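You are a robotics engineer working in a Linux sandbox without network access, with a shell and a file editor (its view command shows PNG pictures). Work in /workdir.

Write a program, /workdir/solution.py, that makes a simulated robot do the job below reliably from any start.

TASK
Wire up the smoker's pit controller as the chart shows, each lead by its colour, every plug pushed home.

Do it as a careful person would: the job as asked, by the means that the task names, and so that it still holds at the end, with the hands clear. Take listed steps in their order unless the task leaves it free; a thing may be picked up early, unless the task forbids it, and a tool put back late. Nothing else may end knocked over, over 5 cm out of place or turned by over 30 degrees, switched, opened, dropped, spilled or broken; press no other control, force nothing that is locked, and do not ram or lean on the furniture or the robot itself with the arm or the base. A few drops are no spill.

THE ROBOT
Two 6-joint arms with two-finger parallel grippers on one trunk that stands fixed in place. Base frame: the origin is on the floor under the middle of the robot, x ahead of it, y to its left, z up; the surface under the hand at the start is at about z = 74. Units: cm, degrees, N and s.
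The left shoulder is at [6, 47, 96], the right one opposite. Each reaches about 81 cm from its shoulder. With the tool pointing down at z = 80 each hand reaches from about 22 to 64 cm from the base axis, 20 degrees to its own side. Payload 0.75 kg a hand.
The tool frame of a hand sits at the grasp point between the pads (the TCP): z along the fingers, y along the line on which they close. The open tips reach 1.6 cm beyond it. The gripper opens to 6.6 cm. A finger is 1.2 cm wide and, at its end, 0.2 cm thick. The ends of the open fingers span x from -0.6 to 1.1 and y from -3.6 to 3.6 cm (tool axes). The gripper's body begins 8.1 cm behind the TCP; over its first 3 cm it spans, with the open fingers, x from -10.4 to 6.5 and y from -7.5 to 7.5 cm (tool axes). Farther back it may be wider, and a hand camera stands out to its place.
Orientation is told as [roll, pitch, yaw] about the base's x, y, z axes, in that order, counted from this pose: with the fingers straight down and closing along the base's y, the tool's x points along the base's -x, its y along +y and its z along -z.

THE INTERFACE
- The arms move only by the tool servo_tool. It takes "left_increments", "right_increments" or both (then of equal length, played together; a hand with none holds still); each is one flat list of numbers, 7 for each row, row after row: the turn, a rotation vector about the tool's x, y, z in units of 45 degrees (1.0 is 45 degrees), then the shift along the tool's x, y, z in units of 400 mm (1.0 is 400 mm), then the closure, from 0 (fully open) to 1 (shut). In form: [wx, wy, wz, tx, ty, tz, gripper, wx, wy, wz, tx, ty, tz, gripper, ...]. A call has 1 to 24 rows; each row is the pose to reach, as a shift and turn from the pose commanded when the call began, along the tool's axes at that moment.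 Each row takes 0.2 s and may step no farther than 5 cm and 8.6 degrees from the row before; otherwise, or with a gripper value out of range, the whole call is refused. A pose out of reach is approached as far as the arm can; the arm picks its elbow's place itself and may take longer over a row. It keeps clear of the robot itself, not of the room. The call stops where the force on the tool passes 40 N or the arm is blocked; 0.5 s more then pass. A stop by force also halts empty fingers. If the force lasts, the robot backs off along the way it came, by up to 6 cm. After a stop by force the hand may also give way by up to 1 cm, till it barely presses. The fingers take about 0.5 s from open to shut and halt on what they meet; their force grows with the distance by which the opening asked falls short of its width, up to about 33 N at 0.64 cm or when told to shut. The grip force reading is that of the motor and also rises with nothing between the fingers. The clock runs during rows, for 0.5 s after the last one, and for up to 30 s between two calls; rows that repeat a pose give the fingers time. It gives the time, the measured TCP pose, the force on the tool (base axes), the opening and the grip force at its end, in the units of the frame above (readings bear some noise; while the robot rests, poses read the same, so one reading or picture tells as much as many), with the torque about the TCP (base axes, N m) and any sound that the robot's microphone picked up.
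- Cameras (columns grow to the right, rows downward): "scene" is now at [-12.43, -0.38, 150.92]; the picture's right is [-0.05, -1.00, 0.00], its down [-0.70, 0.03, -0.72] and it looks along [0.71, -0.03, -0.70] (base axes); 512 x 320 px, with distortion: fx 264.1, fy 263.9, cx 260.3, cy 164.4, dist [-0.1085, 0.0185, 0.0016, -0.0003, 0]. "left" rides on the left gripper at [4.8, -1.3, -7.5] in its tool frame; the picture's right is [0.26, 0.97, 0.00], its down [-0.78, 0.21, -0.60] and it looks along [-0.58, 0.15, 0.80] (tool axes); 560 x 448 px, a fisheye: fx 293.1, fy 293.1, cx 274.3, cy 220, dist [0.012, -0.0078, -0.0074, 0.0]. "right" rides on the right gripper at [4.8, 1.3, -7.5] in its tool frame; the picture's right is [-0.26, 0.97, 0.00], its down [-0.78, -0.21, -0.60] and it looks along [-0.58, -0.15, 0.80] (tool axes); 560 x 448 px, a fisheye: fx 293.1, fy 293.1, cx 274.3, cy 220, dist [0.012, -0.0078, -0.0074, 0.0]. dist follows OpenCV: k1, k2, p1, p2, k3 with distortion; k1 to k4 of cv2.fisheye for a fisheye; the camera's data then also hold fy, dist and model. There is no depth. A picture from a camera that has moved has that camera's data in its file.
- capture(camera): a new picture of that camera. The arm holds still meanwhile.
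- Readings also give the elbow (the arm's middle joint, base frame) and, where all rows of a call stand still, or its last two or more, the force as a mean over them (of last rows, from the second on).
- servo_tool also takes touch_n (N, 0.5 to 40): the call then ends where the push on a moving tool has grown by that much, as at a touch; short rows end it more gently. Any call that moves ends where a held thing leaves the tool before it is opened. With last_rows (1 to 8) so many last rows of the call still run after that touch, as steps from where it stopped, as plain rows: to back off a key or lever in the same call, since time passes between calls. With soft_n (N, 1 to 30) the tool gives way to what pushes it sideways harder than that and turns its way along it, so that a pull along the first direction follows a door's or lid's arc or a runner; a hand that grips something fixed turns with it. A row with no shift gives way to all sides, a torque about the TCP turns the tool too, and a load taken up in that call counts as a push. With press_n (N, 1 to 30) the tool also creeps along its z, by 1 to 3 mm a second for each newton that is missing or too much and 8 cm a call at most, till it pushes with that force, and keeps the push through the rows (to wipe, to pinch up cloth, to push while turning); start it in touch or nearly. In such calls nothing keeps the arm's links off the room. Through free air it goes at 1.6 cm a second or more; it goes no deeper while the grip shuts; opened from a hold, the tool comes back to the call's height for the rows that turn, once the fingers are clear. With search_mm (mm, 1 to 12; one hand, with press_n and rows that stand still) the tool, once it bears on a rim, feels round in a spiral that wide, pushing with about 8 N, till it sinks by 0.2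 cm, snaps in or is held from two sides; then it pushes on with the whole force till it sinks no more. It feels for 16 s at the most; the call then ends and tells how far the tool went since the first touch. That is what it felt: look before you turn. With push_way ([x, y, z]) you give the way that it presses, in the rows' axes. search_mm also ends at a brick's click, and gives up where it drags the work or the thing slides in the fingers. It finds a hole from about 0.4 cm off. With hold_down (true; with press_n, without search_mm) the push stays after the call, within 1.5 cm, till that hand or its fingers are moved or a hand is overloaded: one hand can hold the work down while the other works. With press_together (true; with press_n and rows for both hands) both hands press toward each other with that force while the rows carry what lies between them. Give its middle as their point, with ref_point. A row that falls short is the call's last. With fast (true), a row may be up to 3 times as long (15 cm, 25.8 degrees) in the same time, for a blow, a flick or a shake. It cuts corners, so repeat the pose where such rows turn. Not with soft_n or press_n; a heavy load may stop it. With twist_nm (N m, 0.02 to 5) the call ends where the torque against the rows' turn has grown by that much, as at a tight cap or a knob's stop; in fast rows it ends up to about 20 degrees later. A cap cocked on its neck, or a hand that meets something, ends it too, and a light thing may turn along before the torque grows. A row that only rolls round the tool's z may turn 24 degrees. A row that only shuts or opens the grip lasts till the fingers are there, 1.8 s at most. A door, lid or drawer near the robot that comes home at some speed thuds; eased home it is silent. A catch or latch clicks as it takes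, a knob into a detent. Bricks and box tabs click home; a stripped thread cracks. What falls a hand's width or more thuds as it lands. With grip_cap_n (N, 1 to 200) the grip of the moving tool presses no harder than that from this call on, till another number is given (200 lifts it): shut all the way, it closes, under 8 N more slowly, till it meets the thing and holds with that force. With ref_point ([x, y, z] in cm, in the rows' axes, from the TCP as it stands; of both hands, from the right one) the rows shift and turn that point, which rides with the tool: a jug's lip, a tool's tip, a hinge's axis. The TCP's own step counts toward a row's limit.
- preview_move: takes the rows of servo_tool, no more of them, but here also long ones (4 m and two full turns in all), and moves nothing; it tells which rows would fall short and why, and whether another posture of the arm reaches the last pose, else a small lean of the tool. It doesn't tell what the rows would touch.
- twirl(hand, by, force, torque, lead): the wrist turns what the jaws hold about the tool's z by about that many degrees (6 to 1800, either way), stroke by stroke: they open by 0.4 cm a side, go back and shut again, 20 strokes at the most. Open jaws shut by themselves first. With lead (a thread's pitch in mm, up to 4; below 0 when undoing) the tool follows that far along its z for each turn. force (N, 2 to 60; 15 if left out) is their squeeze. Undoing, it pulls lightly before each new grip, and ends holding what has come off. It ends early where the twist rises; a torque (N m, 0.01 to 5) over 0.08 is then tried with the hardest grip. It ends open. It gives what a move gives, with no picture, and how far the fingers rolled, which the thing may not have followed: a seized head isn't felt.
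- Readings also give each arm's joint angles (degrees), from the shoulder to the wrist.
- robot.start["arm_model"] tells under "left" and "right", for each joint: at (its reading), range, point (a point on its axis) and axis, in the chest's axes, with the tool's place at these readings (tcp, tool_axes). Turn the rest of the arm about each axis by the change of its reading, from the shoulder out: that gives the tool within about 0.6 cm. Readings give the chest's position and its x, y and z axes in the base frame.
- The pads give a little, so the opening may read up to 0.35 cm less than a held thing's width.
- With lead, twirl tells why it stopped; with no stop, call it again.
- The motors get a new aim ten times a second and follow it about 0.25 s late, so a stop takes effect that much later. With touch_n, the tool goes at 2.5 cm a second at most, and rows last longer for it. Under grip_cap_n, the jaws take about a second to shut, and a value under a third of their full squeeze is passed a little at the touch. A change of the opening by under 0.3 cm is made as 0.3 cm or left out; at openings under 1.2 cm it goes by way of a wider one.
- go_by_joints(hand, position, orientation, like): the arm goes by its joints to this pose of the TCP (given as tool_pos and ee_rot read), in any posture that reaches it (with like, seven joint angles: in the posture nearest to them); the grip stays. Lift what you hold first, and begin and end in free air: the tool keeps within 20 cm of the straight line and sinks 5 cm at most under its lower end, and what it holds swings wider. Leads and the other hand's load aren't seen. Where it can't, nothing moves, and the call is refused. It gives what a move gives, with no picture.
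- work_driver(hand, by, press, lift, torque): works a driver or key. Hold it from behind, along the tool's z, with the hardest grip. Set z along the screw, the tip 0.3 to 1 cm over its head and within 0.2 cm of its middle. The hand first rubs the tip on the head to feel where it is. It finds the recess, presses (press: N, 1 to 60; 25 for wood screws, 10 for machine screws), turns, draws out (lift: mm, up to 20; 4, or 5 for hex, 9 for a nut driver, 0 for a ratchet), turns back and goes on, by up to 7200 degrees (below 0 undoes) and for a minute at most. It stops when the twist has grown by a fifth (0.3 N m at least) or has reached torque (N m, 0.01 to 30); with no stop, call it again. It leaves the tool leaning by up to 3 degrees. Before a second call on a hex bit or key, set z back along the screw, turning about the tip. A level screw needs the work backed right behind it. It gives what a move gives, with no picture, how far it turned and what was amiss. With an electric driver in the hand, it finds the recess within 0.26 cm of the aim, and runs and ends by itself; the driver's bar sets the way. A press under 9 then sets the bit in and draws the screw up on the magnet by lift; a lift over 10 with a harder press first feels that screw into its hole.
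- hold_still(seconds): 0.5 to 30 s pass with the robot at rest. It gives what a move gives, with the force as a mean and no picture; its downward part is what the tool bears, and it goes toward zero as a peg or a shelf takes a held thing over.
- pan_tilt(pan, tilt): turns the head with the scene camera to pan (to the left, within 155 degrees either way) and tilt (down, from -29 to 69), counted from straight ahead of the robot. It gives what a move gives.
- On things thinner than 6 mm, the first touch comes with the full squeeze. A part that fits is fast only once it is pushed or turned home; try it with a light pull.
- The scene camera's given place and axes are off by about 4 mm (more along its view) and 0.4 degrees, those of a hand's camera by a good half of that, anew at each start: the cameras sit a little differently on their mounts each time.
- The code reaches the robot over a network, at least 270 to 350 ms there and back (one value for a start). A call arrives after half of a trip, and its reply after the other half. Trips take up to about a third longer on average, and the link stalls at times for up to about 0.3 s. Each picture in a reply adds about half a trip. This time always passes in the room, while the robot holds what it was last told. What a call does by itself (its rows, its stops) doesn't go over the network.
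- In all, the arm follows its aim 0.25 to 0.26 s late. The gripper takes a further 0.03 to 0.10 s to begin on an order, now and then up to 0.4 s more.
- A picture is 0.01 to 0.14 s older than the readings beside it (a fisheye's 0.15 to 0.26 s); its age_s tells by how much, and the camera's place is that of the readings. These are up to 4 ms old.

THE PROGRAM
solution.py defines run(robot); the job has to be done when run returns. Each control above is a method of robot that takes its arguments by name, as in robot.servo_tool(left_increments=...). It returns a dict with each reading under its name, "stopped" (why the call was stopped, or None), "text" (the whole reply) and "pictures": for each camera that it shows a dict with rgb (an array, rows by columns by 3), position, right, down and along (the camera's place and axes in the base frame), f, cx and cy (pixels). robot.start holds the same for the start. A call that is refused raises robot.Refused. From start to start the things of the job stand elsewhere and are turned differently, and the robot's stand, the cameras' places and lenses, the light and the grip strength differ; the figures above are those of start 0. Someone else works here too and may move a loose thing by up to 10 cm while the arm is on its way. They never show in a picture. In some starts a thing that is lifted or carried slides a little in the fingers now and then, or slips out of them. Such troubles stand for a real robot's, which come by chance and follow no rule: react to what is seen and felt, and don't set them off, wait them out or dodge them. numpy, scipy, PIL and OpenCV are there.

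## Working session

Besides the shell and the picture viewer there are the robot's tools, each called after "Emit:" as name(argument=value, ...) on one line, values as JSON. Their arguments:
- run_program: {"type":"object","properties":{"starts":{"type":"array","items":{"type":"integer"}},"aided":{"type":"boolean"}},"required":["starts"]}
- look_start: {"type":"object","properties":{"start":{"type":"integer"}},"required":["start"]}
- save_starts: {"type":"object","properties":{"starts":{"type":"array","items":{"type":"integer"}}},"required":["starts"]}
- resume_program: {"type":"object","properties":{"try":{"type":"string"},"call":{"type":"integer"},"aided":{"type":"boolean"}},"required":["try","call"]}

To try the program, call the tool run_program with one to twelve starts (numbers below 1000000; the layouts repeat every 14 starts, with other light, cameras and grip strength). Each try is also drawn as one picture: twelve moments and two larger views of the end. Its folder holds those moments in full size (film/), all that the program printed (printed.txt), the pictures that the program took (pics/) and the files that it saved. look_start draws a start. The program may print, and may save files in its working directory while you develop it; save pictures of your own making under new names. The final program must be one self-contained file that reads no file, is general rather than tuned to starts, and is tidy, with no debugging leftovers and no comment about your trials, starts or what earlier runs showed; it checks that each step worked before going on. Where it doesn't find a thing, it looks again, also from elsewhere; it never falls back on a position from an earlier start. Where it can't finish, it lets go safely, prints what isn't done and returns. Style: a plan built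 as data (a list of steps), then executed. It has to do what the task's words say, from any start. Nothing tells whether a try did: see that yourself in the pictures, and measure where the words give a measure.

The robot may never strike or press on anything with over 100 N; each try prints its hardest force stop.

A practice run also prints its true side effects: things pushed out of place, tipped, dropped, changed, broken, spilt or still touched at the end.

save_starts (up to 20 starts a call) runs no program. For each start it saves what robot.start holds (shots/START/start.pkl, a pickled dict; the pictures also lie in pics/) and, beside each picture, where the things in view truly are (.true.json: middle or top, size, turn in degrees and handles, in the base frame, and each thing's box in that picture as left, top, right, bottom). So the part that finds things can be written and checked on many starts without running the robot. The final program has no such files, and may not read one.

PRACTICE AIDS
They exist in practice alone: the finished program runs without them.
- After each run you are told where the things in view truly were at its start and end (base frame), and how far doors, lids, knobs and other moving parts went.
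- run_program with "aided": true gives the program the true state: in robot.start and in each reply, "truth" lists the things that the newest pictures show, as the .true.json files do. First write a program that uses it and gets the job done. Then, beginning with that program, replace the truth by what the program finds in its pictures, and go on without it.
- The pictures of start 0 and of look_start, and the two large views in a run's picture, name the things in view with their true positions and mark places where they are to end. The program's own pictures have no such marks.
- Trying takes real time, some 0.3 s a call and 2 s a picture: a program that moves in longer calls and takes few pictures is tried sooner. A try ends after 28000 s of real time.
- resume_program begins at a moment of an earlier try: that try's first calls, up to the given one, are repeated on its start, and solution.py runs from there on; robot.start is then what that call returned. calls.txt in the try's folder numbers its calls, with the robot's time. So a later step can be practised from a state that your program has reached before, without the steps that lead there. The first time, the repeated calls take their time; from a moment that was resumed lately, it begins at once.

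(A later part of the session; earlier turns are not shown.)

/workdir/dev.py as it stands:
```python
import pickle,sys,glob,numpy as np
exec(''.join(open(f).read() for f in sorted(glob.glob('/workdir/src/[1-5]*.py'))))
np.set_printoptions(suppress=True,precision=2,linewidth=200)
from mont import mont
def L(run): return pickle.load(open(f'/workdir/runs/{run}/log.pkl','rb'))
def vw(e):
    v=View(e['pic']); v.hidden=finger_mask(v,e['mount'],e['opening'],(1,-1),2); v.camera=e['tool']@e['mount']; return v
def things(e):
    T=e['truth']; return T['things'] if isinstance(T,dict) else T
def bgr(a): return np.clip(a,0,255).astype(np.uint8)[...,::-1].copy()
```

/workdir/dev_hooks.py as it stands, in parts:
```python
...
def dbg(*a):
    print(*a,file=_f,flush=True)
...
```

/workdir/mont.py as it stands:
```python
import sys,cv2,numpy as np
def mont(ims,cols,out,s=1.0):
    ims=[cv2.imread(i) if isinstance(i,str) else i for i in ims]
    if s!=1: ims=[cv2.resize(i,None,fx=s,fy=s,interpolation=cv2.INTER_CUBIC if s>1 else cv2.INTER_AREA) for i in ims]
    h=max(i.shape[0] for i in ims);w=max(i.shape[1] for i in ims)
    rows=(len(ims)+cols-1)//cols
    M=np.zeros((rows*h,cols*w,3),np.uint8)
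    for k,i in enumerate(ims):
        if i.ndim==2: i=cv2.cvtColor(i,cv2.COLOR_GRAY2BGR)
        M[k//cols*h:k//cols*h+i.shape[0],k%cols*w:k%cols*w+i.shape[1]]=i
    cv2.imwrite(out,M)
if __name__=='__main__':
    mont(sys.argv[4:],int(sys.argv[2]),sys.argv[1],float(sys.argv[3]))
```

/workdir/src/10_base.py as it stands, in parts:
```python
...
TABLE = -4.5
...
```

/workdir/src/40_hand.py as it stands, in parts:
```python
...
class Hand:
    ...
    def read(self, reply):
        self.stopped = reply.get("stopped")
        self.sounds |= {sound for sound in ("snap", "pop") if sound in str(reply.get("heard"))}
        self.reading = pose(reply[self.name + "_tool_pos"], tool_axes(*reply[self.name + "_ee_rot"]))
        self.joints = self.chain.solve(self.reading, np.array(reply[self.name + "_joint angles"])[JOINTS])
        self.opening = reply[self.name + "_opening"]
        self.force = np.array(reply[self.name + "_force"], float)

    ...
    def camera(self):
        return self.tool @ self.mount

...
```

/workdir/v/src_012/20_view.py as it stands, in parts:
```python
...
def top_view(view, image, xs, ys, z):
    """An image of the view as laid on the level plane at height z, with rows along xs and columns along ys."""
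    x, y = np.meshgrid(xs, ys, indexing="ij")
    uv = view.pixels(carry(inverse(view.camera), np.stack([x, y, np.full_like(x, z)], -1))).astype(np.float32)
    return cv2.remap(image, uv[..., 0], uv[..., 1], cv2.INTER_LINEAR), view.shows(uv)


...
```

Emit:
run_program(starts=[28,29,30,31,32,33,34,35,36,37,38,41], aided=true)

```text
start 28: the program ran to its end; ended at 1132 s after 554 calls; force stops 0; side effects: none; picture: runs/013_start28/film.png
truly, at the start (base frame, cm): yellow lead middle [34.3, 34.9, 74.3]; yellow plug middle [42.6, 45.0, 74.6], turned -62.0 degrees; yellow plug middle [47.4, 36.2, 74.6], turned -62.0 degrees; red lead middle [32.7, 5.7, 74.6]; red plug middle [42.2, 14.4, 74.6], turned -71.0 degrees; red plug middle [45.8, 5.0, 74.6], turned -72.0 degrees; blue lead middle [33.0, 5.4, 74.5]; blue plug middle [45.3, 9.3, 74.6], turned -91.0 degrees; blue plug middle [44.7, -0.7, 74.7], turned -95.0 degrees; green lead middle [30.6, -5.8, 74.3]; green plug middle [43.4, -8.3, 74.6], turned -123.0 degrees; green plug middle [38.0, -16.7, 74.6], turned -123.0 degrees; black lead middle [35.9, -23.4, 74.3]; black plug middle [49.1, -20.7, 74.6], turned -107.0 degrees; black plug middle [46.3, -30.3, 74.6], turned -107.0 degrees
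truly, at the end (base frame, cm): yellow lead middle [45.5, 13.3, 77.3]; yellow plug middle [52.8, 26.7, 78.5], turned -89.0 degrees; yellow plug middle [52.7, 9.2, 78.5], turned -90.0 degrees; red lead middle [44.6, 23.9, 76.7]; red plug middle [52.6, 13.4, 78.5], turned -72.0 degrees; red plug middle [52.6, 35.5, 78.4], turned -90.0 degrees; blue lead middle [43.8, -10.3, 76.3]; blue plug middle [52.7, -3.3, 78.5], turned -93.0 degrees; blue plug middle [52.3, -26.7, 78.5], turned -100.0 degrees; green lead middle [41.1, 13.4, 76.5]; green plug middle [52.8, 22.3, 78.5], turned -90.0 degrees; green plug middle [52.8, 5.0, 78.5], turned -90.0 degrees; black lead middle [45.4, -2.5, 77.5]; black plug middle [52.6, 0.8, 78.5], turned -90.0 degrees
the blue plug has turned in the fingers; trying again
the fingers do not hold the blue plug alone; trying again
no loose blue plug is to be seen
Not done: no blue plug is home in damper MOTOR

start 29: the program ran to its end; ended at 1319 s after 683 calls; force stops 9, the hardest at 40 N; side effects: none; picture: runs/013_start29/film.png
truly, at the start (base frame, cm): yellow lead middle [26.7, 27.9, 74.2]; yellow plug middle [38.5, 33.6, 74.6], turned -87.0 degrees; yellow plug middle [39.1, 23.6, 74.6], turned -87.0 degrees; red lead middle [30.5, 8.6, 74.3]; red plug middle [42.6, 13.1, 74.6], turned -93.0 degrees; red plug middle [42.2, 3.1, 74.6], turned -93.0 degrees; blue lead middle [35.2, -10.1, 74.3]; blue plug middle [46.3, -3.2, 74.6], turned -80.0 degrees; blue plug middle [48.0, -13.0, 74.6], turned -80.0 degrees; green lead middle [30.0, -25.5, 74.3]; green plug middle [39.5, -16.5, 74.6], turned -69.0 degrees; green plug middle [43.1, -25.9, 74.6], turned -69.0 degrees; black lead middle [32.8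, -39.6, 74.3]; black plug middle [43.8, -32.7, 74.6], turned -81.0 degrees; black plug middle [45.4, -42.6, 74.6], turned -81.0 degrees
truly, at the end (base frame, cm): yellow lead middle [45.8, 2.8, 77.3]; yellow plug middle [52.8, 16.7, 78.5], turned -89.0 degrees; yellow plug middle [52.8, -0.8, 78.5], turned -90.0 degrees; red lead middle [41.7, 14.7, 76.0]; red plug middle [52.6, 25.5, 78.5], turned -90.0 degrees; red plug middle [52.6, 3.4, 78.5], turned -90.0 degrees; blue lead middle [49.6, -18.2, 78.4]; blue plug middle [52.7, -13.3, 78.5], turned -94.0 degrees; blue plug middle [52.7, -36.8, 78.5], turned -95.0 degrees; green lead middle [41.2, 3.2, 76.1]; green plug middle [52.8, 12.3, 78.5], turned -90.0 degrees; green plug middle [52.8, -5.2, 78.5], turned -85.0 degrees; black lead middle [45.5, -11.4, 77.6]; black plug middle [52.6, -9.2, 78.5], turned -90.0 degrees
the black plug has turned in the fingers; trying again

start 30: the program ran to its end; ended at 1106 s after 570 calls; force stops 3, the hardest at 40 N; side effects: none; picture: runs/013_start30/film.png
truly, at the start (base frame, cm): yellow lead middle [29.9, 23.2, 74.4]; yellow plug middle [37.6, 33.8, 74.6], turned -59.0 degrees; yellow plug middle [42.8, 25.3, 74.6], turned -59.0 degrees; red lead middle [29.5, 15.4, 74.3]; red plug middle [41.7, 19.9, 74.7], turned -94.0 degrees; red plug middle [41.0, 9.8, 74.6], turned -92.0 degrees; blue lead middle [27.4, -5.2, 74.3]; blue plug middle [37.6, 3.0, 74.6], turned -74.0 degrees; blue plug middle [40.4, -6.6, 74.6], turned -74.0 degrees; green lead middle [28.0, -22.4, 74.3]; green plug middle [39.3, -15.7, 74.6], turned -82.0 degrees; green plug middle [40.7, -25.6, 74.6], turned -82.0 degrees; black lead middle [29.7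, -42.1, 74.3]; black plug middle [39.6, -33.8, 74.6], turned -73.0 degrees; black plug middle [42.6, -43.4, 74.6], turned -73.0 degrees; wiring chart middle [73.3, -9.1, 91.8], turned -87.0 degrees
truly, at the end (base frame, cm): yellow lead middle [40.6, 3.2, 77.3]; yellow plug middle [47.7, 16.7, 78.5], turned -89.0 degrees; yellow plug middle [47.8, -0.8, 78.5], turned -90.0 degrees; red lead middle [36.8, 14.3, 75.9]; red plug middle [47.6, 25.5, 78.6], turned -90.0 degrees; red plug middle [47.6, 3.4, 78.5], turned -90.0 degrees; blue lead middle [44.5, -18.2, 78.4]; blue plug middle [47.7, -13.2, 78.5], turned -95.0 degrees; blue plug middle [47.7, -36.8, 78.6], turned -95.0 degrees; green lead middle [36.2, 3.2, 76.2]; green plug middle [47.8, 12.3, 78.5], turned -89.0 degrees; green plug middle [47.8, -5.2, 78.5], turned -84.0 degrees; black lead middle [40.4, -11.5, 77.6]; black plug middle [47.6, -9.2, 78.5], turned -90.0 degrees; black plug middle [47.6, -24.0, 78.5], turned -90.0 degrees

start 31: the program ran to its end; ended at 1038 s after 520 calls; force stops 1, the hardest at 59 N; side effects: none; picture: runs/013_start31/film.png
truly, at the start (base frame, cm): yellow lead middle [28.6, 25.5, 74.3]; yellow plug middle [37.1, 35.5, 74.6], turned -63.0 degrees; yellow plug middle [41.6, 26.6, 74.6], turned -63.0 degrees; red lead middle [33.1, 6.9, 74.3]; red plug middle [45.0, 11.8, 74.6], turned -91.0 degrees; red plug middle [45.0, 1.8, 74.6], turned -91.0 degrees; blue lead middle [32.8, 0.7, 74.4]; blue plug middle [45.1, 5.4, 74.6], turned -94.0 degrees; blue plug middle [44.6, -4.6, 74.6], turned -88.0 degrees; green lead middle [30.1, -13.5, 74.3]; green plug middle [37.2, -2.4, 74.7], turned -57.0 degrees; green plug middle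 [42.9, -10.6, 74.6], turned -55.0 degrees; black lead middle [31.5, -36.7, 74.3]; black plug middle [41.2, -28.2, 74.6], turned -72.0 degrees; black plug middle [44.3, -37.7, 74.6], turned -72.0 degrees
truly, at the end (base frame, cm): yellow lead middle [45.8, 9.4, 77.0]; yellow plug middle [52.8, 21.7, 78.5], turned -89.0 degrees; yellow plug middle [52.8, 4.2, 78.5], turned -91.0 degrees; red lead middle [42.4, 17.5, 75.7]; red plug middle [52.6, 30.5, 78.5], turned -90.0 degrees; red plug middle [52.6, 8.4, 78.5], turned -90.0 degrees; blue lead middle [43.7, -16.7, 75.8]; blue plug middle [52.8, -8.4, 78.5], turned -90.0 degrees; blue plug middle [52.8, -32.0, 78.5], turned -91.0 degrees; green lead middle [46.5, 3.6, 77.3]; green plug middle [52.8, 0.0, 78.5], turned -90.0 degrees; green plug middle [52.8, 17.3, 78.5], turned -90.0 degrees; black lead middle [45.4, -6.3, 77.7]; black plug middle [52.6, -4.2, 78.5], turned -90.0 degrees; black plug middle [52.6, -19.0, 78.6], turned -91.0 degrees
the fingers missed the yellow plug; trying again
the black plug has turned in the fingers; trying again

start 32: the program ran to its end; ended at 2155 s after 1020 calls; force stops 1, the hardest at 40 N; side effects: none; picture: runs/013_start32/film.png
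truly, at the start (base frame, cm): yellow lead middle [30.8, 36.9, 74.3]; yellow plug middle [43.9, 37.6, 74.6], turned -110.0 degrees; yellow plug middle [40.5, 28.1, 74.6], turned -110.0 degrees; red lead middle [32.9, 14.3, 74.4]; red plug middle [42.6, 22.7, 74.6], turned -71.0 degrees; red plug middle [45.8, 13.2, 74.6], turned -74.0 degrees; blue lead middle [32.3, 2.7, 74.3]; blue plug middle [45.0, 5.4, 74.7], turned -100.0 degrees; blue plug middle [43.2, -4.4, 74.6], turned -101.0 degrees; green lead middle [37.2, -13.2, 74.3]; green plug middle [49.3, -8.0, 74.6], turned -89.0 degrees; green plug middle [49.4, -18.0, 74.6], turned -89.0 degrees; black lead middle [27.3, -31.5, 74.2]; black plug middle [39.8, -28.4, 74.6], turned -99.0 degrees; black plug middle [38.2, -38.3, 74.6], turned -99.0 degrees
truly, at the end (base frame, cm): yellow lead middle [44.4, 14.4, 76.5]; yellow plug middle [52.8, 4.2, 78.5], turned -90.0 degrees; yellow plug middle [52.8, 21.7, 78.5], turned -90.0 degrees; red lead middle [41.9, 19.8, 75.9]; red plug middle [52.6, 30.5, 78.5], turned -91.0 degrees; red plug middle [52.6, 8.4, 78.5], turned 90.0 degrees; blue lead middle [42.3, -18.8, 76.0]; blue plug middle [52.8, -8.4, 78.5], turned -90.0 degrees; blue plug middle [52.8, -32.0, 78.5], turned -91.0 degrees; green lead middle [46.0, 6.1, 76.8]; green plug middle [52.8, 17.3, 78.5], turned 90.0 degrees; green plug middle [52.7, 0.0, 78.5], turned -89.0 degrees; black lead middle [44.8, -7.7, 77.4]; black plug middle [52.6, -4.2, 78.5], turned -90.0 degrees
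the fingers do not hold the blue plug alone; trying again
the fingers missed the green plug; trying again
the fingers missed the green plug; trying again
the green plug could not be picked up
the fingers do not hold the green plug alone; trying again
the fingers missed the green plug; trying again
the fingers missed the green plug; trying again
the fingers missed the green plug; trying again
the green plug could not be picked up
the black plug has turned in the fingers; trying again
the green plug has turned in the fingers; trying again
the fingers do not hold the green plug alone; trying again

start 33: the program ran to its end; ended at 2476 s after 1166 calls; force stops 2, the hardest at 40 N; side effects: none; picture: runs/013_start33/film.png
truly, at the start (base frame, cm): yellow lead middle [32.7, 35.9, 74.3]; yellow plug middle [44.0, 42.6, 74.6], turned -81.0 degrees; yellow plug middle [45.5, 32.7, 74.6], turned -81.0 degrees; red lead middle [33.1, 18.5, 74.4]; red plug middle [43.2, 27.1, 74.6], turned -70.0 degrees; red plug middle [45.5, 17.6, 74.6], turned -71.0 degrees; blue lead middle [36.0, 5.7, 74.5]; blue plug middle [46.9, 11.7, 74.6], turned -86.0 degrees; blue plug middle [49.1, 2.1, 74.6], turned -84.0 degrees; green lead middle [30.7, -9.5, 74.4]; green plug middle [42.7, -4.1, 74.6], turned -87.0 degrees; green plug middle [43.0, -14.0, 74.6], turned -90.0 degrees; black lead middle [28.4, -21.0, 74.3]; black plug middle [41.3, -22.4, 74.6], turned -120.0 degrees; black plug middle [36.3, -31.1, 74.6], turned -120.0 degrees
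truly, at the end (base frame, cm): yellow lead middle [41.6, 20.2, 76.1]; yellow plug middle [52.8, 26.7, 78.5], turned -90.0 degrees; yellow plug middle [52.8, 9.2, 78.5], turned -90.0 degrees; red lead middle [42.1, 22.4, 75.8]; red plug middle [52.6, 35.5, 78.4], turned -90.0 degrees; red plug middle [52.6, 13.4, 78.5], turned -90.0 degrees; blue lead middle [37.8, -1.9, 75.6]; blue plug middle [52.7, -3.4, 78.5], turned -90.0 degrees; blue plug middle [30.4, 3.6, 74.8], turned -116.0 degrees; green lead middle [44.0, 8.0, 76.4]; green plug middle [52.7, 22.3, 78.5], turned -89.0 degrees; green plug middle [52.8, 5.0, 78.5], turned -89.0 degrees; black lead middle [42.5, -4.1, 76.5]; black plug middle [52.5, 0.7, 78.5], turned -111.0 degrees
the fingers missed the blue plug; trying again
the fingers missed the blue plug; trying again
the yellow plug could not be picked up
the fingers do not hold the green plug alone; trying again
no loose black plug is to be seen
the fingers missed the blue plug; trying again
the fingers do not hold the blue plug alone; trying again
the fingers do not hold the blue plug alone; trying again
the fingers missed the blue plug; trying again
the fingers do not hold the blue plug alone; trying again
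the blue plug could not be picked up
the black plug could not be picked up
the fingers do not hold the blue plug alone; trying again
the fingers do not hold the blue plug alone; trying again
the fingers do not hold the blue plug alone; trying again
the fingers do not hold the blue plug alone; trying again
the blue plug could not be picked up
the black plug has turned in the fingers; trying again
the fingers do not hold the blue plug alone; trying again
the fingers do not hold the blue plug alone; trying again
the fingers do not hold the blue plug alone; trying again
the fingers do not hold the blue plug alone; trying again
the blue plug could not be picked up
Not done: no blue plug is home in damper MOTOR

start 34: the program ran to its end; ended at 1127 s after 580 calls; force stops 2, the hardest at 40 N; side effects: none; picture: runs/013_start34/film.png
truly, at the start (base frame, cm): yellow lead middle [28.8, 36.1, 74.3]; yellow plug middle [42.5, 36.3, 74.6], turned -101.0 degrees; yellow plug middle [38.1, 28.7, 74.6], turned -104.0 degrees; red lead middle [32.5, 19.6, 74.3]; red plug middle [45.6, 18.7, 74.6], turned -110.0 degrees; red plug middle [40.8, 10.1, 74.6], turned -117.0 degrees; blue lead middle [34.0, -7.2, 74.3]; blue plug middle [44.2, 1.0, 74.6], turned -74.0 degrees; blue plug middle [47.0, -8.7, 74.6], turned -74.0 degrees; green lead middle [27.1, -17.6, 74.3]; green plug middle [34.0, -6.4, 74.7], turned -54.0 degrees; green plug middle [39.8, -14.5, 74.6], turned -54.0 degrees; black lead middle [36.8, -42.7, 74.3]; black plug middle [47.6, -35.6, 74.6], turned -80.0 degrees; black plug middle [49.4, -45.5, 74.6], turned -80.0 degrees
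truly, at the end (base frame, cm): yellow lead middle [46.1, 2.8, 77.4]; yellow plug middle [52.8, 16.7, 78.5], turned -90.0 degrees; yellow plug middle [52.8, -0.8, 78.5], turned -90.0 degrees; red lead middle [41.7, 14.3, 76.0]; red plug middle [52.6, 25.5, 78.5], turned -90.0 degrees; red plug middle [52.6, 3.4, 78.5], turned -90.0 degrees; blue lead middle [49.9, -15.0, 77.9]; blue plug middle [52.8, -13.3, 78.5], turned -94.0 degrees; blue plug middle [51.3, -32.4, 74.6], turned -130.0 degrees; green lead middle [41.2, 3.4, 76.2]; green plug middle [52.8, 12.3, 78.5], turned -90.0 degrees; green plug middle [52.8, -5.1, 78.5], turned -88.0 degrees; black lead middle [45.3, -11.5, 77.5]; black plug middle [52.4, -9.3, 78.4], turned -87.0 degrees; black plug middle [52.6, -24.0, 78.5], turned -91.0 degrees
the fingers missed the green plug; trying again
the fingers missed the green plug; trying again
the black plug has turned in the fingers; trying again
the blue plug is out of reach
Not done: no blue plug is home in damper MOTOR

start 35: the program ran to its end; ended at 1765 s after 848 calls; force stops 2, the hardest at 40 N; side effects: none; picture: runs/013_start35/film.png
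truly, at the start (base frame, cm): yellow lead middle [34.3, 34.4, 74.3]; yellow plug middle [44.6, 42.6, 74.6], turned -74.0 degrees; yellow plug middle [47.3, 32.9, 74.6], turned -74.0 degrees; red lead middle [25.3, 11.2, 74.2]; red plug middle [38.2, 10.0, 74.6], turned -117.0 degrees; red plug middle [33.4, 1.0, 74.7], turned -123.0 degrees; blue lead middle [29.2, -1.6, 74.4]; blue plug middle [41.0, 5.0, 74.6], turned -79.0 degrees; blue plug middle [41.5, -5.1, 74.6], turned -86.0 degrees; green lead middle [25.3, -12.4, 74.2]; green plug middle [37.6, -9.0, 74.7], turned -102.0 degrees; green plug middle [36.9, -19.5, 74.6], turned -101.0 degrees; black lead middle [28.7, -26.3, 74.3]; black plug middle [41.7, -26.2, 74.6], turned -115.0 degrees; black plug middle [37.7, -35.3, 74.6], turned -114.0 degrees
truly, at the end (base frame, cm): yellow lead middle [45.3, 8.9, 77.5]; yellow plug middle [52.8, 21.7, 78.5], turned -89.0 degrees; yellow plug middle [52.8, 4.2, 78.5], turned -90.0 degrees; red lead middle [41.7, 19.2, 76.3]; red plug middle [52.6, 30.5, 78.5], turned -90.0 degrees; red plug middle [52.5, 8.4, 78.5], turned 91.0 degrees; blue lead middle [45.7, -15.3, 76.1]; blue plug middle [52.8, -8.4, 78.5], turned -90.0 degrees; blue plug middle [52.8, -32.0, 78.5], turned -90.0 degrees; green lead middle [43.8, 7.1, 76.2]; green plug middle [52.8, 0.0, 78.5], turned -89.0 degrees; green plug middle [52.8, 17.3, 78.5], turned -93.0 degrees; black lead middle [45.5, -6.3, 77.6]; black plug middle [52.6, -4.2, 78.5], turned -90.0 degrees; black plug middle [52.6, -19.0, 78.5], turned -90.0 degrees
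the fingers missed the green plug; trying again
the fingers missed the green plug; trying again
the fingers missed the green plug; trying again
the fingers missed the green plug; trying again
the green plug could not be picked up
the fingers missed the green plug; trying again
the right arm was stopped: stopped in row 9 (right hand): the force on the tool passed its limit at 40 N (the readings are from after the stop); the commanded pose is now the measured one; trying again
the fingers do not hold the green plug alone; trying again
the fingers do not hold the green plug alone; trying again
the fingers missed the green plug; trying again

start 36: the program ran to its end; ended at 1445 s after 698 calls; force stops 3, the hardest at 40 N; side effects: none; picture: runs/013_start36/film.png
truly, at the start (base frame, cm): yellow lead middle [35.4, 38.4, 74.3]; yellow plug middle [48.5, 37.1, 74.6], turned -118.0 degrees; yellow plug middle [43.8, 28.3, 74.6], turned -118.0 degrees; red lead middle [34.8, 15.4, 74.3]; red plug middle [47.5, 18.3, 74.6], turned -96.0 degrees; red plug middle [45.6, 9.1, 74.7], turned -98.0 degrees; blue lead middle [33.2, 4.2, 74.4]; blue plug middle [45.7, 1.1, 74.6], turned -126.0 degrees; blue plug middle [40.1, -7.2, 74.6], turned -126.0 degrees; green lead middle [32.5, -18.2, 74.3]; green plug middle [45.7, -17.8, 74.6], turned -111.0 degrees; green plug middle [42.1, -27.1, 74.6], turned -111.0 degrees; black lead middle [26.7, -35.2, 74.2]; black plug middle [39.1, -31.4, 74.6], turned -96.0 degrees; black plug middle [38.0, -41.4, 74.6], turned -96.0 degrees
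truly, at the end (base frame, cm): yellow lead middle [47.1, 2.8, 78.0]; yellow plug middle [52.8, 16.7, 78.5], turned -89.0 degrees; yellow plug middle [52.8, -0.8, 78.5], turned -80.0 degrees; red lead middle [41.9, 13.2, 75.6]; red plug middle [52.6, 25.5, 78.5], turned -90.0 degrees; red plug middle [52.6, 3.4, 78.4], turned -90.0 degrees; blue lead middle [47.5, -15.3, 76.8]; blue plug middle [52.5, -13.1, 78.5], turned -98.0 degrees; blue plug middle [51.1, -31.8, 74.6], turned -118.0 degrees; green lead middle [45.7, 1.2, 78.3]; green plug middle [52.8, 12.3, 78.5], turned -90.0 degrees; green plug middle [52.8, -5.0, 78.5], turned -89.0 degrees; black lead middle [45.3, -11.1, 77.4]; black plug middle [52.5, -9.2, 78.5], turned -91.0 degrees
the fingers missed the yellow plug; trying again
the fingers do not hold the yellow plug alone; trying again
the yellow plug could not be picked up
no loose blue plug is to be seen
the yellow plug has turned in the fingers; trying again
no loose blue plug is to be seen
Not done: no blue plug is home in damper MOTOR

start 37: the program ran to its end; ended at 1661 s after 837 calls; force stops 6, the hardest at 40 N; side effects: none; picture: runs/013_start37/film.png
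truly, at the start (base frame, cm): yellow lead middle [32.3, 37.3, 74.3]; yellow plug middle [45.3, 39.0, 74.6], turned -105.0 degrees; yellow plug middle [42.7, 29.4, 74.6], turned -105.0 degrees; red lead middle [31.4, 6.0, 74.5]; red plug middle [43.0, 11.6, 74.6], turned -94.0 degrees; red plug middle [43.4, 1.4, 74.6], turned -84.0 degrees; blue lead middle [31.0, 5.4, 74.3]; blue plug middle [44.0, 5.6, 74.6], turned -106.0 degrees; blue plug middle [40.4, -4.1, 74.7], turned -116.0 degrees; green lead middle [28.7, -20.9, 74.4]; green plug middle [38.8, -11.7, 74.6], turned -69.0 degrees; green plug middle [41.4, -21.7, 74.7], turned -68.0 degrees; black lead middle [36.2, -30.4, 74.3]; black plug middle [48.5, -26.5, 74.6], turned -96.0 degrees; black plug middle [47.6, -36.5, 74.6], turned -96.0 degrees
truly, at the end (base frame, cm): yellow lead middle [45.3, 9.7, 76.9]; yellow plug middle [52.8, 21.7, 78.5], turned -90.0 degrees; yellow plug middle [52.8, 4.2, 78.5], turned -90.0 degrees; red lead middle [42.3, 17.8, 75.7]; red plug middle [52.6, 30.5, 78.5], turned -90.0 degrees; red plug middle [52.6, 8.4, 78.5], turned -90.0 degrees; blue lead middle [43.3, -16.9, 76.2]; blue plug middle [52.8, -8.4, 78.5], turned -90.0 degrees; blue plug middle [52.8, -32.0, 78.5], turned -90.0 degrees; green lead middle [43.2, 4.6, 76.7]; green plug middle [52.8, 17.3, 78.5], turned -90.0 degrees; green plug middle [52.8, 0.0, 78.5], turned -90.0 degrees; black lead middle [46.1, -7.3, 77.5]; black plug middle [52.5, -4.2, 78.4], turned -91.0 degrees; black plug middle [52.6, -19.0, 78.5], turned -90.0 degrees
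the green plug could not be picked up
the green plug does not go into controller MEAT; trying again
the fingers missed the blue plug; trying again

start 38: the program ran to its end; ended at 883 s after 443 calls; force stops 0; side effects: none; picture: runs/013_start38/film.png
truly, at the start (base frame, cm): yellow lead middle [25.3, 12.9, 74.2]; yellow plug middle [33.9, 22.8, 74.6], turned -63.0 degrees; yellow plug middle [38.4, 13.9, 74.6], turned -63.0 degrees; red lead middle [36.0, 9.6, 74.3]; red plug middle [46.9, 15.0, 74.6], turned -79.0 degrees; red plug middle [48.7, 5.1, 74.6], turned -79.0 degrees; blue lead middle [36.4, -4.2, 74.3]; blue plug middle [48.2, 1.5, 74.6], turned -87.0 degrees; blue plug middle [48.8, -8.5, 74.6], turned -87.0 degrees; green lead middle [35.3, -19.6, 74.3]; green plug middle [47.3, -13.4, 74.6], turned -90.0 degrees; green plug middle [47.4, -23.4, 74.6], turned -90.0 degrees; black lead middle [28.9, -31.9, 74.3]; black plug middle [39.0, -23.8, 74.6], turned -74.0 degrees; black plug middle [41.7, -33.4, 74.6], turned -74.0 degrees
truly, at the end (base frame, cm): yellow lead middle [41.7, 10.6, 76.1]; yellow plug middle [52.8, 16.7, 78.5], turned -90.0 degrees; yellow plug middle [52.8, -0.8, 78.5], turned -90.0 degrees; red lead middle [41.7, 13.7, 76.2]; red plug middle [52.6, 25.5, 78.5], turned -89.0 degrees; red plug middle [52.6, 3.4, 78.5], turned -90.0 degrees; blue lead middle [44.0, -21.2, 76.5]; blue plug middle [52.8, -13.3, 78.5], turned -92.0 degrees; blue plug middle [52.8, -37.0, 78.5], turned -90.0 degrees; green lead middle [42.6, -0.1, 76.3]; green plug middle [52.8, 12.3, 78.5], turned -90.0 degrees; black lead middle [41.1, -16.9, 76.1]

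start 41: the program ran to its end; ended at 2147 s after 986 calls; force stops 4, the hardest at 53 N; side effects: none; picture: runs/013_start41/film.png
truly, at the start (base frame, cm): yellow lead middle [28.8, 31.2, 74.3]; yellow plug middle [39.3, 39.0, 74.6], turned -76.0 degrees; yellow plug middle [41.7, 29.3, 74.6], turned -76.0 degrees; red lead middle [27.6, 8.1, 74.3]; red plug middle [39.5, 13.0, 74.6], turned -90.0 degrees; red plug middle [39.4, 3.0, 74.6], turned -90.0 degrees; blue lead middle [33.9, 2.0, 74.3]; blue plug middle [46.1, 6.7, 74.6], turned -91.0 degrees; blue plug middle [45.8, -3.3, 74.6], turned -91.0 degrees; green lead middle [35.6, -23.3, 74.3]; green plug middle [44.1, -13.3, 74.6], turned -63.0 degrees; green plug middle [48.7, -22.2, 74.7], turned -62.0 degrees; black lead middle [35.8, -27.3, 74.4]; black plug middle [48.5, -30.2, 74.6], turned -126.0 degrees; black plug middle [42.6, -38.3, 74.6], turned -125.0 degrees
truly, at the end (base frame, cm): yellow lead middle [45.6, 8.3, 77.2]; yellow plug middle [52.8, 21.7, 78.5], turned -90.0 degrees; yellow plug middle [52.8, 4.2, 78.5], turned -90.0 degrees; red lead middle [41.7, 19.6, 76.0]; red plug middle [52.6, 30.5, 78.5], turned -90.0 degrees; red plug middle [52.6, 8.4, 78.5], turned 90.0 degrees; blue lead middle [43.8, -16.1, 76.7]; blue plug middle [52.8, -8.4, 78.5], turned -90.0 degrees; blue plug middle [52.8, -32.0, 78.5], turned -92.0 degrees; green lead middle [45.5, 2.8, 77.2]; green plug middle [52.8, 0.0, 78.5], turned -177.0 degrees; green plug middle [52.8, 17.2, 78.5], turned -89.0 degrees; black lead middle [45.1, -8.0, 77.7]; black plug middle [52.5, -4.2, 78.5], turned -90.0 degrees; black plug middle [52.6, -19.0, 78.5], turned -91.0 degrees
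the fingers missed the green plug; trying again
the fingers do not hold the green plug alone; trying again
the fingers do not hold the green plug alone; trying again
the fingers do not hold the green plug alone; trying again
the fingers do not hold the green plug alone; trying again
the green plug could not be picked up
the green plug is out of reach
the fingers missed the green plug; trying again
the right arm was stopped: stopped in row 7 (right hand): the force on the tool passed its limit at 46 N (the readings are from after the stop); the commanded pose is now the measured one; trying again
the fingers missed the green plug; trying again
the green plug could not be picked up
the fingers do not hold the green plug alone; trying again
the fingers do not hold the green plug alone; trying again
the fingers missed the green plug; trying again
the fingers do not hold the green plug alone; trying again
the green plug could not be picked up
the green plug has turned in the fingers; trying again
```

```bash
cd /workdir; cat > tr.sh <<'E'
#!/bin/bash
# tr.sh RUN from to : top-level trace
grep -E "^#|!!|heard|->  ?(locate|hover|gap_at|push_home|way_to)|fingers 0.0|STOP" runs/$1/dbg.txt | grep -v -E "survey\(|let_go\(|withdraw|draw_free|push_home\(" | awk -v a=$2 -v b=$3 '{ if (match($0,/#[0-9]+/)) n=substr($0,RSTART+1,RLENGTH-1)+0; if (n>=a && n<=b) print }' | sed -E 's/controller //; s/ +/ /g; s/F \[.*q /q /; s/\[0\. 0\. /[/g; s/\[ ?-?0\. -?0\. /[/g; s/ -3\.85//g' | cut -c1-${W:-130}
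E
chmod +x tr.sh; ./tr.sh 013_start28 0 140
```

```text
#4 t=8 calibrate(left)
#18 t=34 calibrate(right)
#33 t=63 plug_in(blue, damper MOTOR)
#33 t=63 locate(blue, damper MOTOR, [])
 -> locate [-9.6 -5.77] [-12.]
#39 t=81 hover(right, blue, [-9.6 -5.77] [-12.], [-0.49 0. 1.61] [180. 30. 180.])
 -> hover [-9.62 -5.73] [-5.1]
#41 t=84 pick(right, blue, [-9.62 -5.73] [-5.1], [-0.49 0. 1.61] [180. 30. 180.])
 #49 fingers 0.0 -> 1.48 q [ 60. 58. 60. -38. 54. 82.]
#51 t=103 insert(right, blue, damper MOTOR)
 -> push_home False
 !! insert: the blue plug has turned in the fingers
#73 t=147 put_away(right, blue, [-9.62 -5.73] [-5.1], [-0.49 0. 1.61] [180. 30. 180.], [..])
#73 t=147 lay_down(right, [-14. -16.] [-30.], [-0.49 0. 1.61] [180. 30. 180.])
#78 t=159 gap_at(right, blue, damper MOTOR, [-0.49 0. 1.61] [180. 30. 180.])
#84 t=168 locate(blue, damper MOTOR, [])
 -> locate [-15. -14.87] [-24.]
#87 t=176 hover(right, blue, [-15. -14.87] [-24.], [-0.49 0. 1.61] [180. 30. 180.])
 -> hover [-14.86 -15.07] [-25.4]
#90 t=185 pick(right, blue, [-14.86 -15.07] [-25.4], [-0.49 0. 1.61] [180. 30. 180.])
 #98 fingers 0.0 -> 1.51 q [ 61. 45. 86. -43. 54. 110.]
#100 t=203 insert(right, blue, damper MOTOR)
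 #115 ['heard: snap']
 -> push_home True
#118 t=238 gap_at(right, blue, damper MOTOR, [-0.49 0. 1.61] [180. 30. 180.])
 -> gap_at -0.02
#120 t=239 plug_in(blue, DAMPER)
#120 t=239 locate(blue, DAMPER, [])
 -> locate [-10.05 0.88] [48.]
#123 t=248 hover(right, blue, [-10.05 0.88] [48.], [-0.62 0. 1.6 ] [180. 34. 180.])
 -> hover [-10.23 0.81] [47.9]
#126 t=258 pick(right, blue, [-10.23 0.81] [47.9], [-0.62 0. 1.6 ] [180. 34. 180.])
 #134 fingers 0.0 -> 1.48 q [ 57. 55. 66. -14. 25. 16.]
#136 t=276 insert(right, blue, DAMPER)
```

View /workdir/runs/013_start28/film.png

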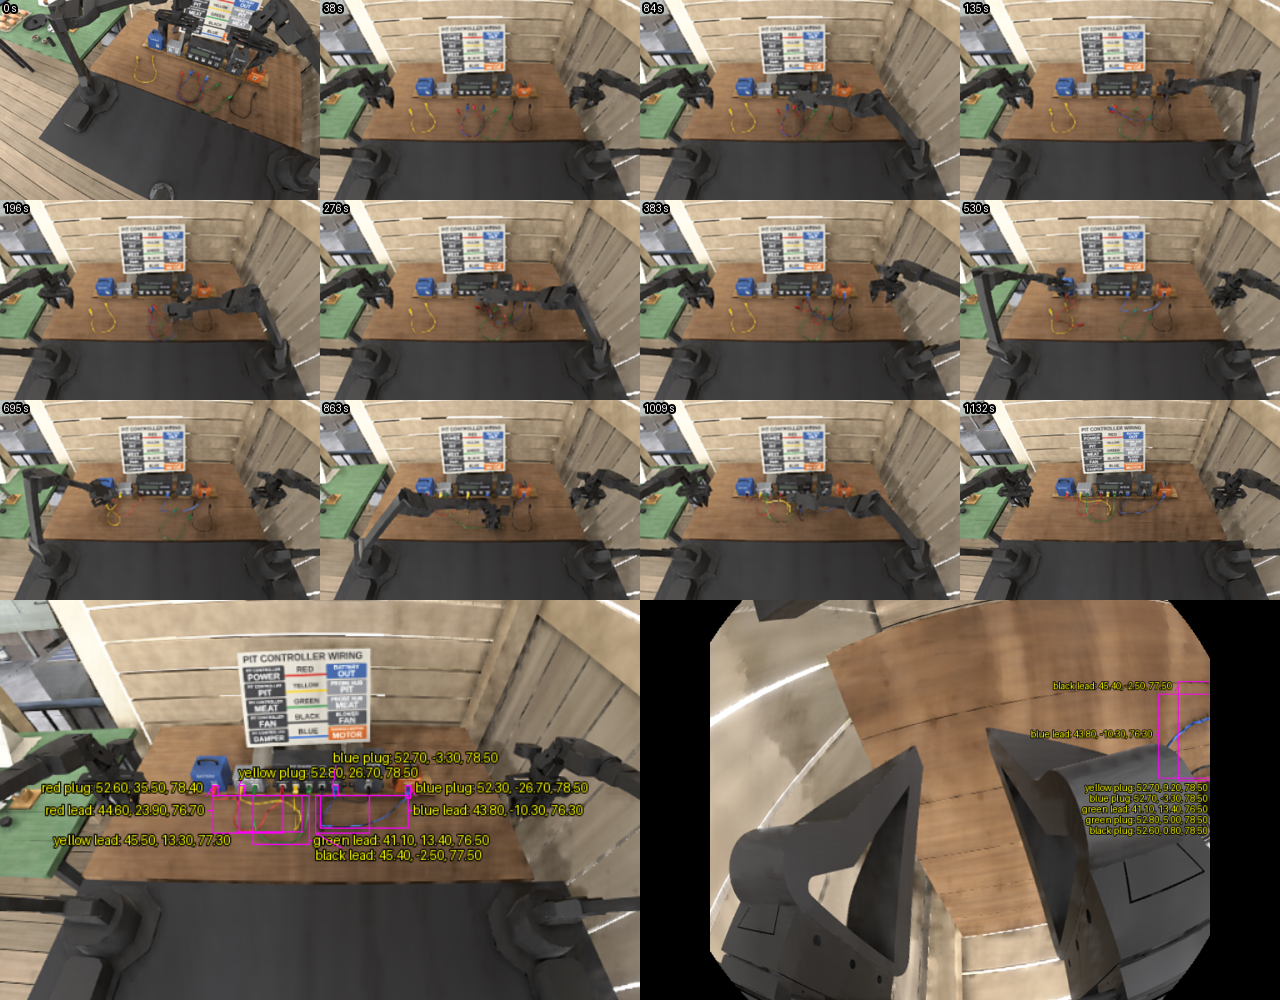

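```bash
cd /workdir; cat > sm.py <<'E'
"""sm.py RUNPREFIX : one line per plug_in that handled something"""
import sys,re,glob
for d in sorted(glob.glob('runs/%s*'%sys.argv[1]),key=lambda s:int(s.split('start')[1])):
    out=[];cur=None
    for l in open(d+'/dbg.txt'):
        m=re.match(r'#(\d+) t=(\d+) (\w+)\((.*)',l)
        if m:
            k=m[3]
            if k=='plug_in':
                c,s=m[4].rstrip(')\n').split(', ');cur=[c[:3]+('C' if 'contr' in s else 'D')+'#'+m[1]+':'];out.append(cur)
            elif k=='check_wiring': out.append(['||',''])
            elif cur is not None and k in('locate','hover','pick','lay_down','insert','take_hold'): cur.append({'locate':'l','hover':'h','pick':'p','lay_down':'d','insert':'i','take_hold':'T'}[k])
        elif cur is not None:
            if '-> push_home' in l: cur.append('+' if 'True' in l else '-')
            if 'heard' in l and 'pop' in l: cur.append('(POP)')
            if 'heard' in l and 'thud' in l: cur.append('(thud)')
            if '!!' in l and 'plug_in' not in l and 'watch' not in l: cur.append('!')
    print(d.split('start')[1],' '.join(''.join(c) for c in out if len(c)>1))
E
python3 sm.py 013; grep -h -- "-> gap_at" runs/013*/dbg.txt | awk '{printf "%.1f\n",$3}' | sort -n | uniq -c | tr '\n' ';'
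```

```text
28 bluD#33:lhpi-!dlhpi+ bluC#120:lhpi-!T+ redD#174:lhpdhhpdhpi+ redC#260:lhpi+ yelD#298:lhpi+ yelC#332:lhpi+ greD#365:lhhpi+ greC#405:lhpi+ blaD#442:lhpi+ blaC#477:lhpi+ || bluD#510:l!
29 bluD#33:lhpi+ bluC#67:lhpi+ redD#100:lhpi+ redC#134:lhpi+ yelD#167:lhpi+ yelC#200:lhpi-----+ greD#316:lhpdhhpdhpi+ greC#389:lhpi+ blaD#424:lhpi!dlhpi+ blaC#488:lhpi(POP)----+ || bluD#595:lhpi+
30 bluD#33:lhpi+ bluC#67:lhpi+ redD#104:lhpi+ redC#146:lhpi+ yelD#179:lhpi+ yelC#214:lhpi+ greD#247:lhlhpdhpi+ greC#305:lhpi+ blaD#340:lhpi+ blaC#373:lhpi(POP)---+ || bluD#464:lhhpdhpi+
31 bluD#33:lhpi+ bluC#71:lhpi+ redD#108:lhpi+ redC#144:lhpi+ yelD#176:lhhhlhp!lhpdhpi+ yelC#252:lhpi+ greD#285:lhlhlhpdhhpi+ greC#363:lhpi+ blaD#398:lhpi!dlhpi+ blaC#465:lhpi+ ||
32 bluD#33:lhpi+ bluC#70:lhpi-!T+ redD#127:lhpi+ redC#165:lhpi+ yelD#198:lhlhlhlhlhpi+ yelC#308:lhpi+ greD#354:lhpdhhhhpdhhp!lhp!lhlhpd greC#495:lhplhpdhp!lhp!lhp!lhlhlhlhlh blaD#734:lhpi!dlhpi+ blaC#797:lhpi+ || greC#838:lhpi!dlhpi+ greD#921:lhplhpdhpi+
33 bluD#33:lhpi+ bluC#69:lhp!lhp!lhpdhpi+ redD#154:lhpi+ redC#192:lhpi+ yelD#225:lhlhlhlhlhlhlhlhlhlh yelC#285:lhpi+ greD#320:lhlhp(POP)i+ greC#370:lhpi-!T+ blaD#428:lhpi+ blaC#467:lhl! || bluD#489:lhpdhp!lhpdhplhpdhplhp!lhpdhlhp blaC#651:lhhhhhhhhhh yelD#702:lhpi+ bluD#737:lhplhpdhplhpdhlhplhpd(POP)hlhplhpd blaD#877:lhpi+ blaC#919:lhhhpi!dlhpi+ bluD#1005:lhplhpdhhplhpdhlhplhpdhplhpd
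34 bluD#33:lhhpi+ bluC#73:lhpi+ redD#116:lhpi+ redC#150:lhpi+ yelD#183:lhpi+ yelC#217:lhpi+ greD#251:lhlhlhp!lhp!lhpdhpi+ greC#384:lhpi+ blaD#419:lhlhpi!dlhpi+ blaC#487:lhpi(POP)-+ || bluD#540:l!
35 bluD#33:lhpi+ bluC#71:lhpi+ redD#107:lhpi+ redC#143:lhpi+ yelD#177:lhpi+ yelC#211:lhpi+ greD#245:lhpdhhpdhp!lhpdhp!lhp!lhp!lhlh greC#441:lhp!lhpd!(POP)lhpdhlhplhpdhplhpdhpi+ blaD#626:lhpi+ blaC#662:lhpi+ || bluD#695:lhpi+ greD#758:lhp!lhpdhpi+
36 bluD#33:lhpi+ bluC#70:lhpi+ redD#107:lhpi+ redC#159:lhpi+ yelD#193:lhpi+ yelC#226:lhp!lhpdhlhhhplhpdhlhh greD#325:lhpdhpi+ greC#377:lhpi+ blaD#412:lhpi+ blaC#445:lhpi(POP)---+ || bluD#533:l! yelC#565:lhhlhpi!dlhpi+ bluD#653:l!
37 bluD#33:lhpi+ bluC#70:lhpi+ redD#107:lhpi+ redC#144:lhpi+ yelD#177:lhlhlhlhlhlhlhpi+ yelC#235:lhpi+ greD#277:lhpdhpi+ greC#329:lhhhhhhhhhh blaD#370:lhpi+ blaC#406:lhpi+ || greC#447:lhpi(POP)-----(POP)--!d(POP)lhpi+ bluD#637:lhp!lhpdhpi+ blaD#712:lhpi+ bluC#751:lhlhpi+
38 bluD#33:lhpi+ bluC#67:lhpi+ redD#105:lhpi+ redC#141:lhpi+ yelD#174:lhpi+ yelC#208:lhpi+ greD#244:lhpdhhpdhpi+ greC#318:lhpi+ blaD#353:lhpi+ blaC#388:lhpi+ ||
41 bluD#33:lhpi+ bluC#73:lhpi+ redD#108:lhpi+ redC#144:lhpi+ yelD#179:lhpi+ yelC#213:lhhpi+ greD#250:lhpdhp!lhpdhplhpdhplhpdhplhpdhp greC#426:l! blaD#433:lhhpi+ blaC#482:lhpi+ || greC#535:lhpi+ greD#575:lhhp!lhp!lhlhlhp!lhlhlhlh greC#672:T-(POP)i!dlhplhhpdhlhp!lhpdhlhplhpdh greD#827:lhlhpi+ greC#883:lhhhhpi!dlhpi+
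      1 -0.3;     13 -0.2;     40 -0.1;     48 -0.0;    116 0.0;    105 0.1;      7 0.2;      1 0.3;      2 0.4;      2 0.8;
```

```bash
cd /workdir; ls runs/013_start29/film | tr '\n' ' '; grep -E "survey\(|plug_in\(" runs/013_start29/dbg.txt | cut -c1-50 | tr '\n' ';' | sed 's/ t=[0-9]*//g; s/controller //g' | cut -c1-1500
```

```text
00_0s.png 01_52s.png 02_91s.png 03_147s.png 04_211s.png 05_325s.png 06_450s.png 07_656s.png 08_770s.png 09_950s.png 10_1113s.png 11_1319s.png #14 survey(36);#16 survey(14);#29 survey(-36);#31 survey(-14);#33 plug_in(blue, damper MOTOR);#33 survey(-7);#67 plug_in(blue, DAMPER);#67 survey(-7);#100 plug_in(red, battery OUT);#100 survey(7);#134 plug_in(red, POWER);#134 survey(7);#167 plug_in(yellow, hub PIT);#167 survey(36);#200 plug_in(yellow, PIT);#200 survey(20);#316 plug_in(green, hub MEAT);#316 survey(-20);#389 plug_in(green, MEAT);#389 survey(-20);#424 plug_in(black, blower FAN);#424 survey(-36);#455 survey(-36);#488 plug_in(black, FAN);#488 survey(-36);#595 plug_in(blue, damper MOTOR);#601 survey(-7);#603 survey(7);#606 survey(-20);#641 plug_in(black, blower FAN);#643 plug_in(blue, DAMPER);#645 plug_in(black, FAN);#647 plug_in(green, MEAT);#649 plug_in(yellow, PIT);#651 plug_in(red, POWER);#654 plug_in(green, hub MEAT);#656 plug_in(yellow, hub PIT);#658 plug_in(red, battery OUT);#660 plug_in(blue, damper MOTOR);#663 plug_in(black, blower FAN);#665 plug_in(blue, DAMPER);#667 plug_in(black, FAN);#669 plug_in(green, MEAT);#671 plug_in(yellow, PIT);#673 plug_in(red, POWER);#676 plug_in(green, hub MEAT);#678 plug_in(yellow, hub PIT);#680 plug_in(red, battery OUT);
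```

```bash
cd /workdir; cat > sv.py <<'E'
"""sv.py RUN cols scale n... : montage of the survey looks nearest after the given calls, as top views"""
from dev import *
import re
l=L(sys.argv[1]);txt=open(f'runs/{sys.argv[1]}/dbg.txt').read()
S=[int(x) for x in re.findall(r'#(\d+) t=\d+ survey',txt)]
es=[next(e for e in l if e['n']>s) for s in S]
ims=[]
for a in sys.argv[4:]:
    if '-' in a: lo,hi=map(int,a.split('-'));sel=[e for e in es if lo<=e['n']<=hi]
    else: sel=[next(e for e in es if e['n']>=int(a))]
    for e in sel:
        v=vw(e);y=v.camera[1,3]
        im,sh=top_view(v,e['pic']['rgb'],np.arange(5,-36,-0.1),y+np.arange(30,-30,-0.1),TABLE+1)
        im=bgr(im).copy();cv2.putText(im,'%d y=%d'%(e['n'],y),(5,400),0,.9,(255,0,255),2);ims.append(im)
mont(ims,int(sys.argv[2]),'v/m.png',float(sys.argv[3]))
E
python3 sv.py 013_start29 3 0.8 33 67 316 389 424 488 601 603 606
```

```text
(no output)
```

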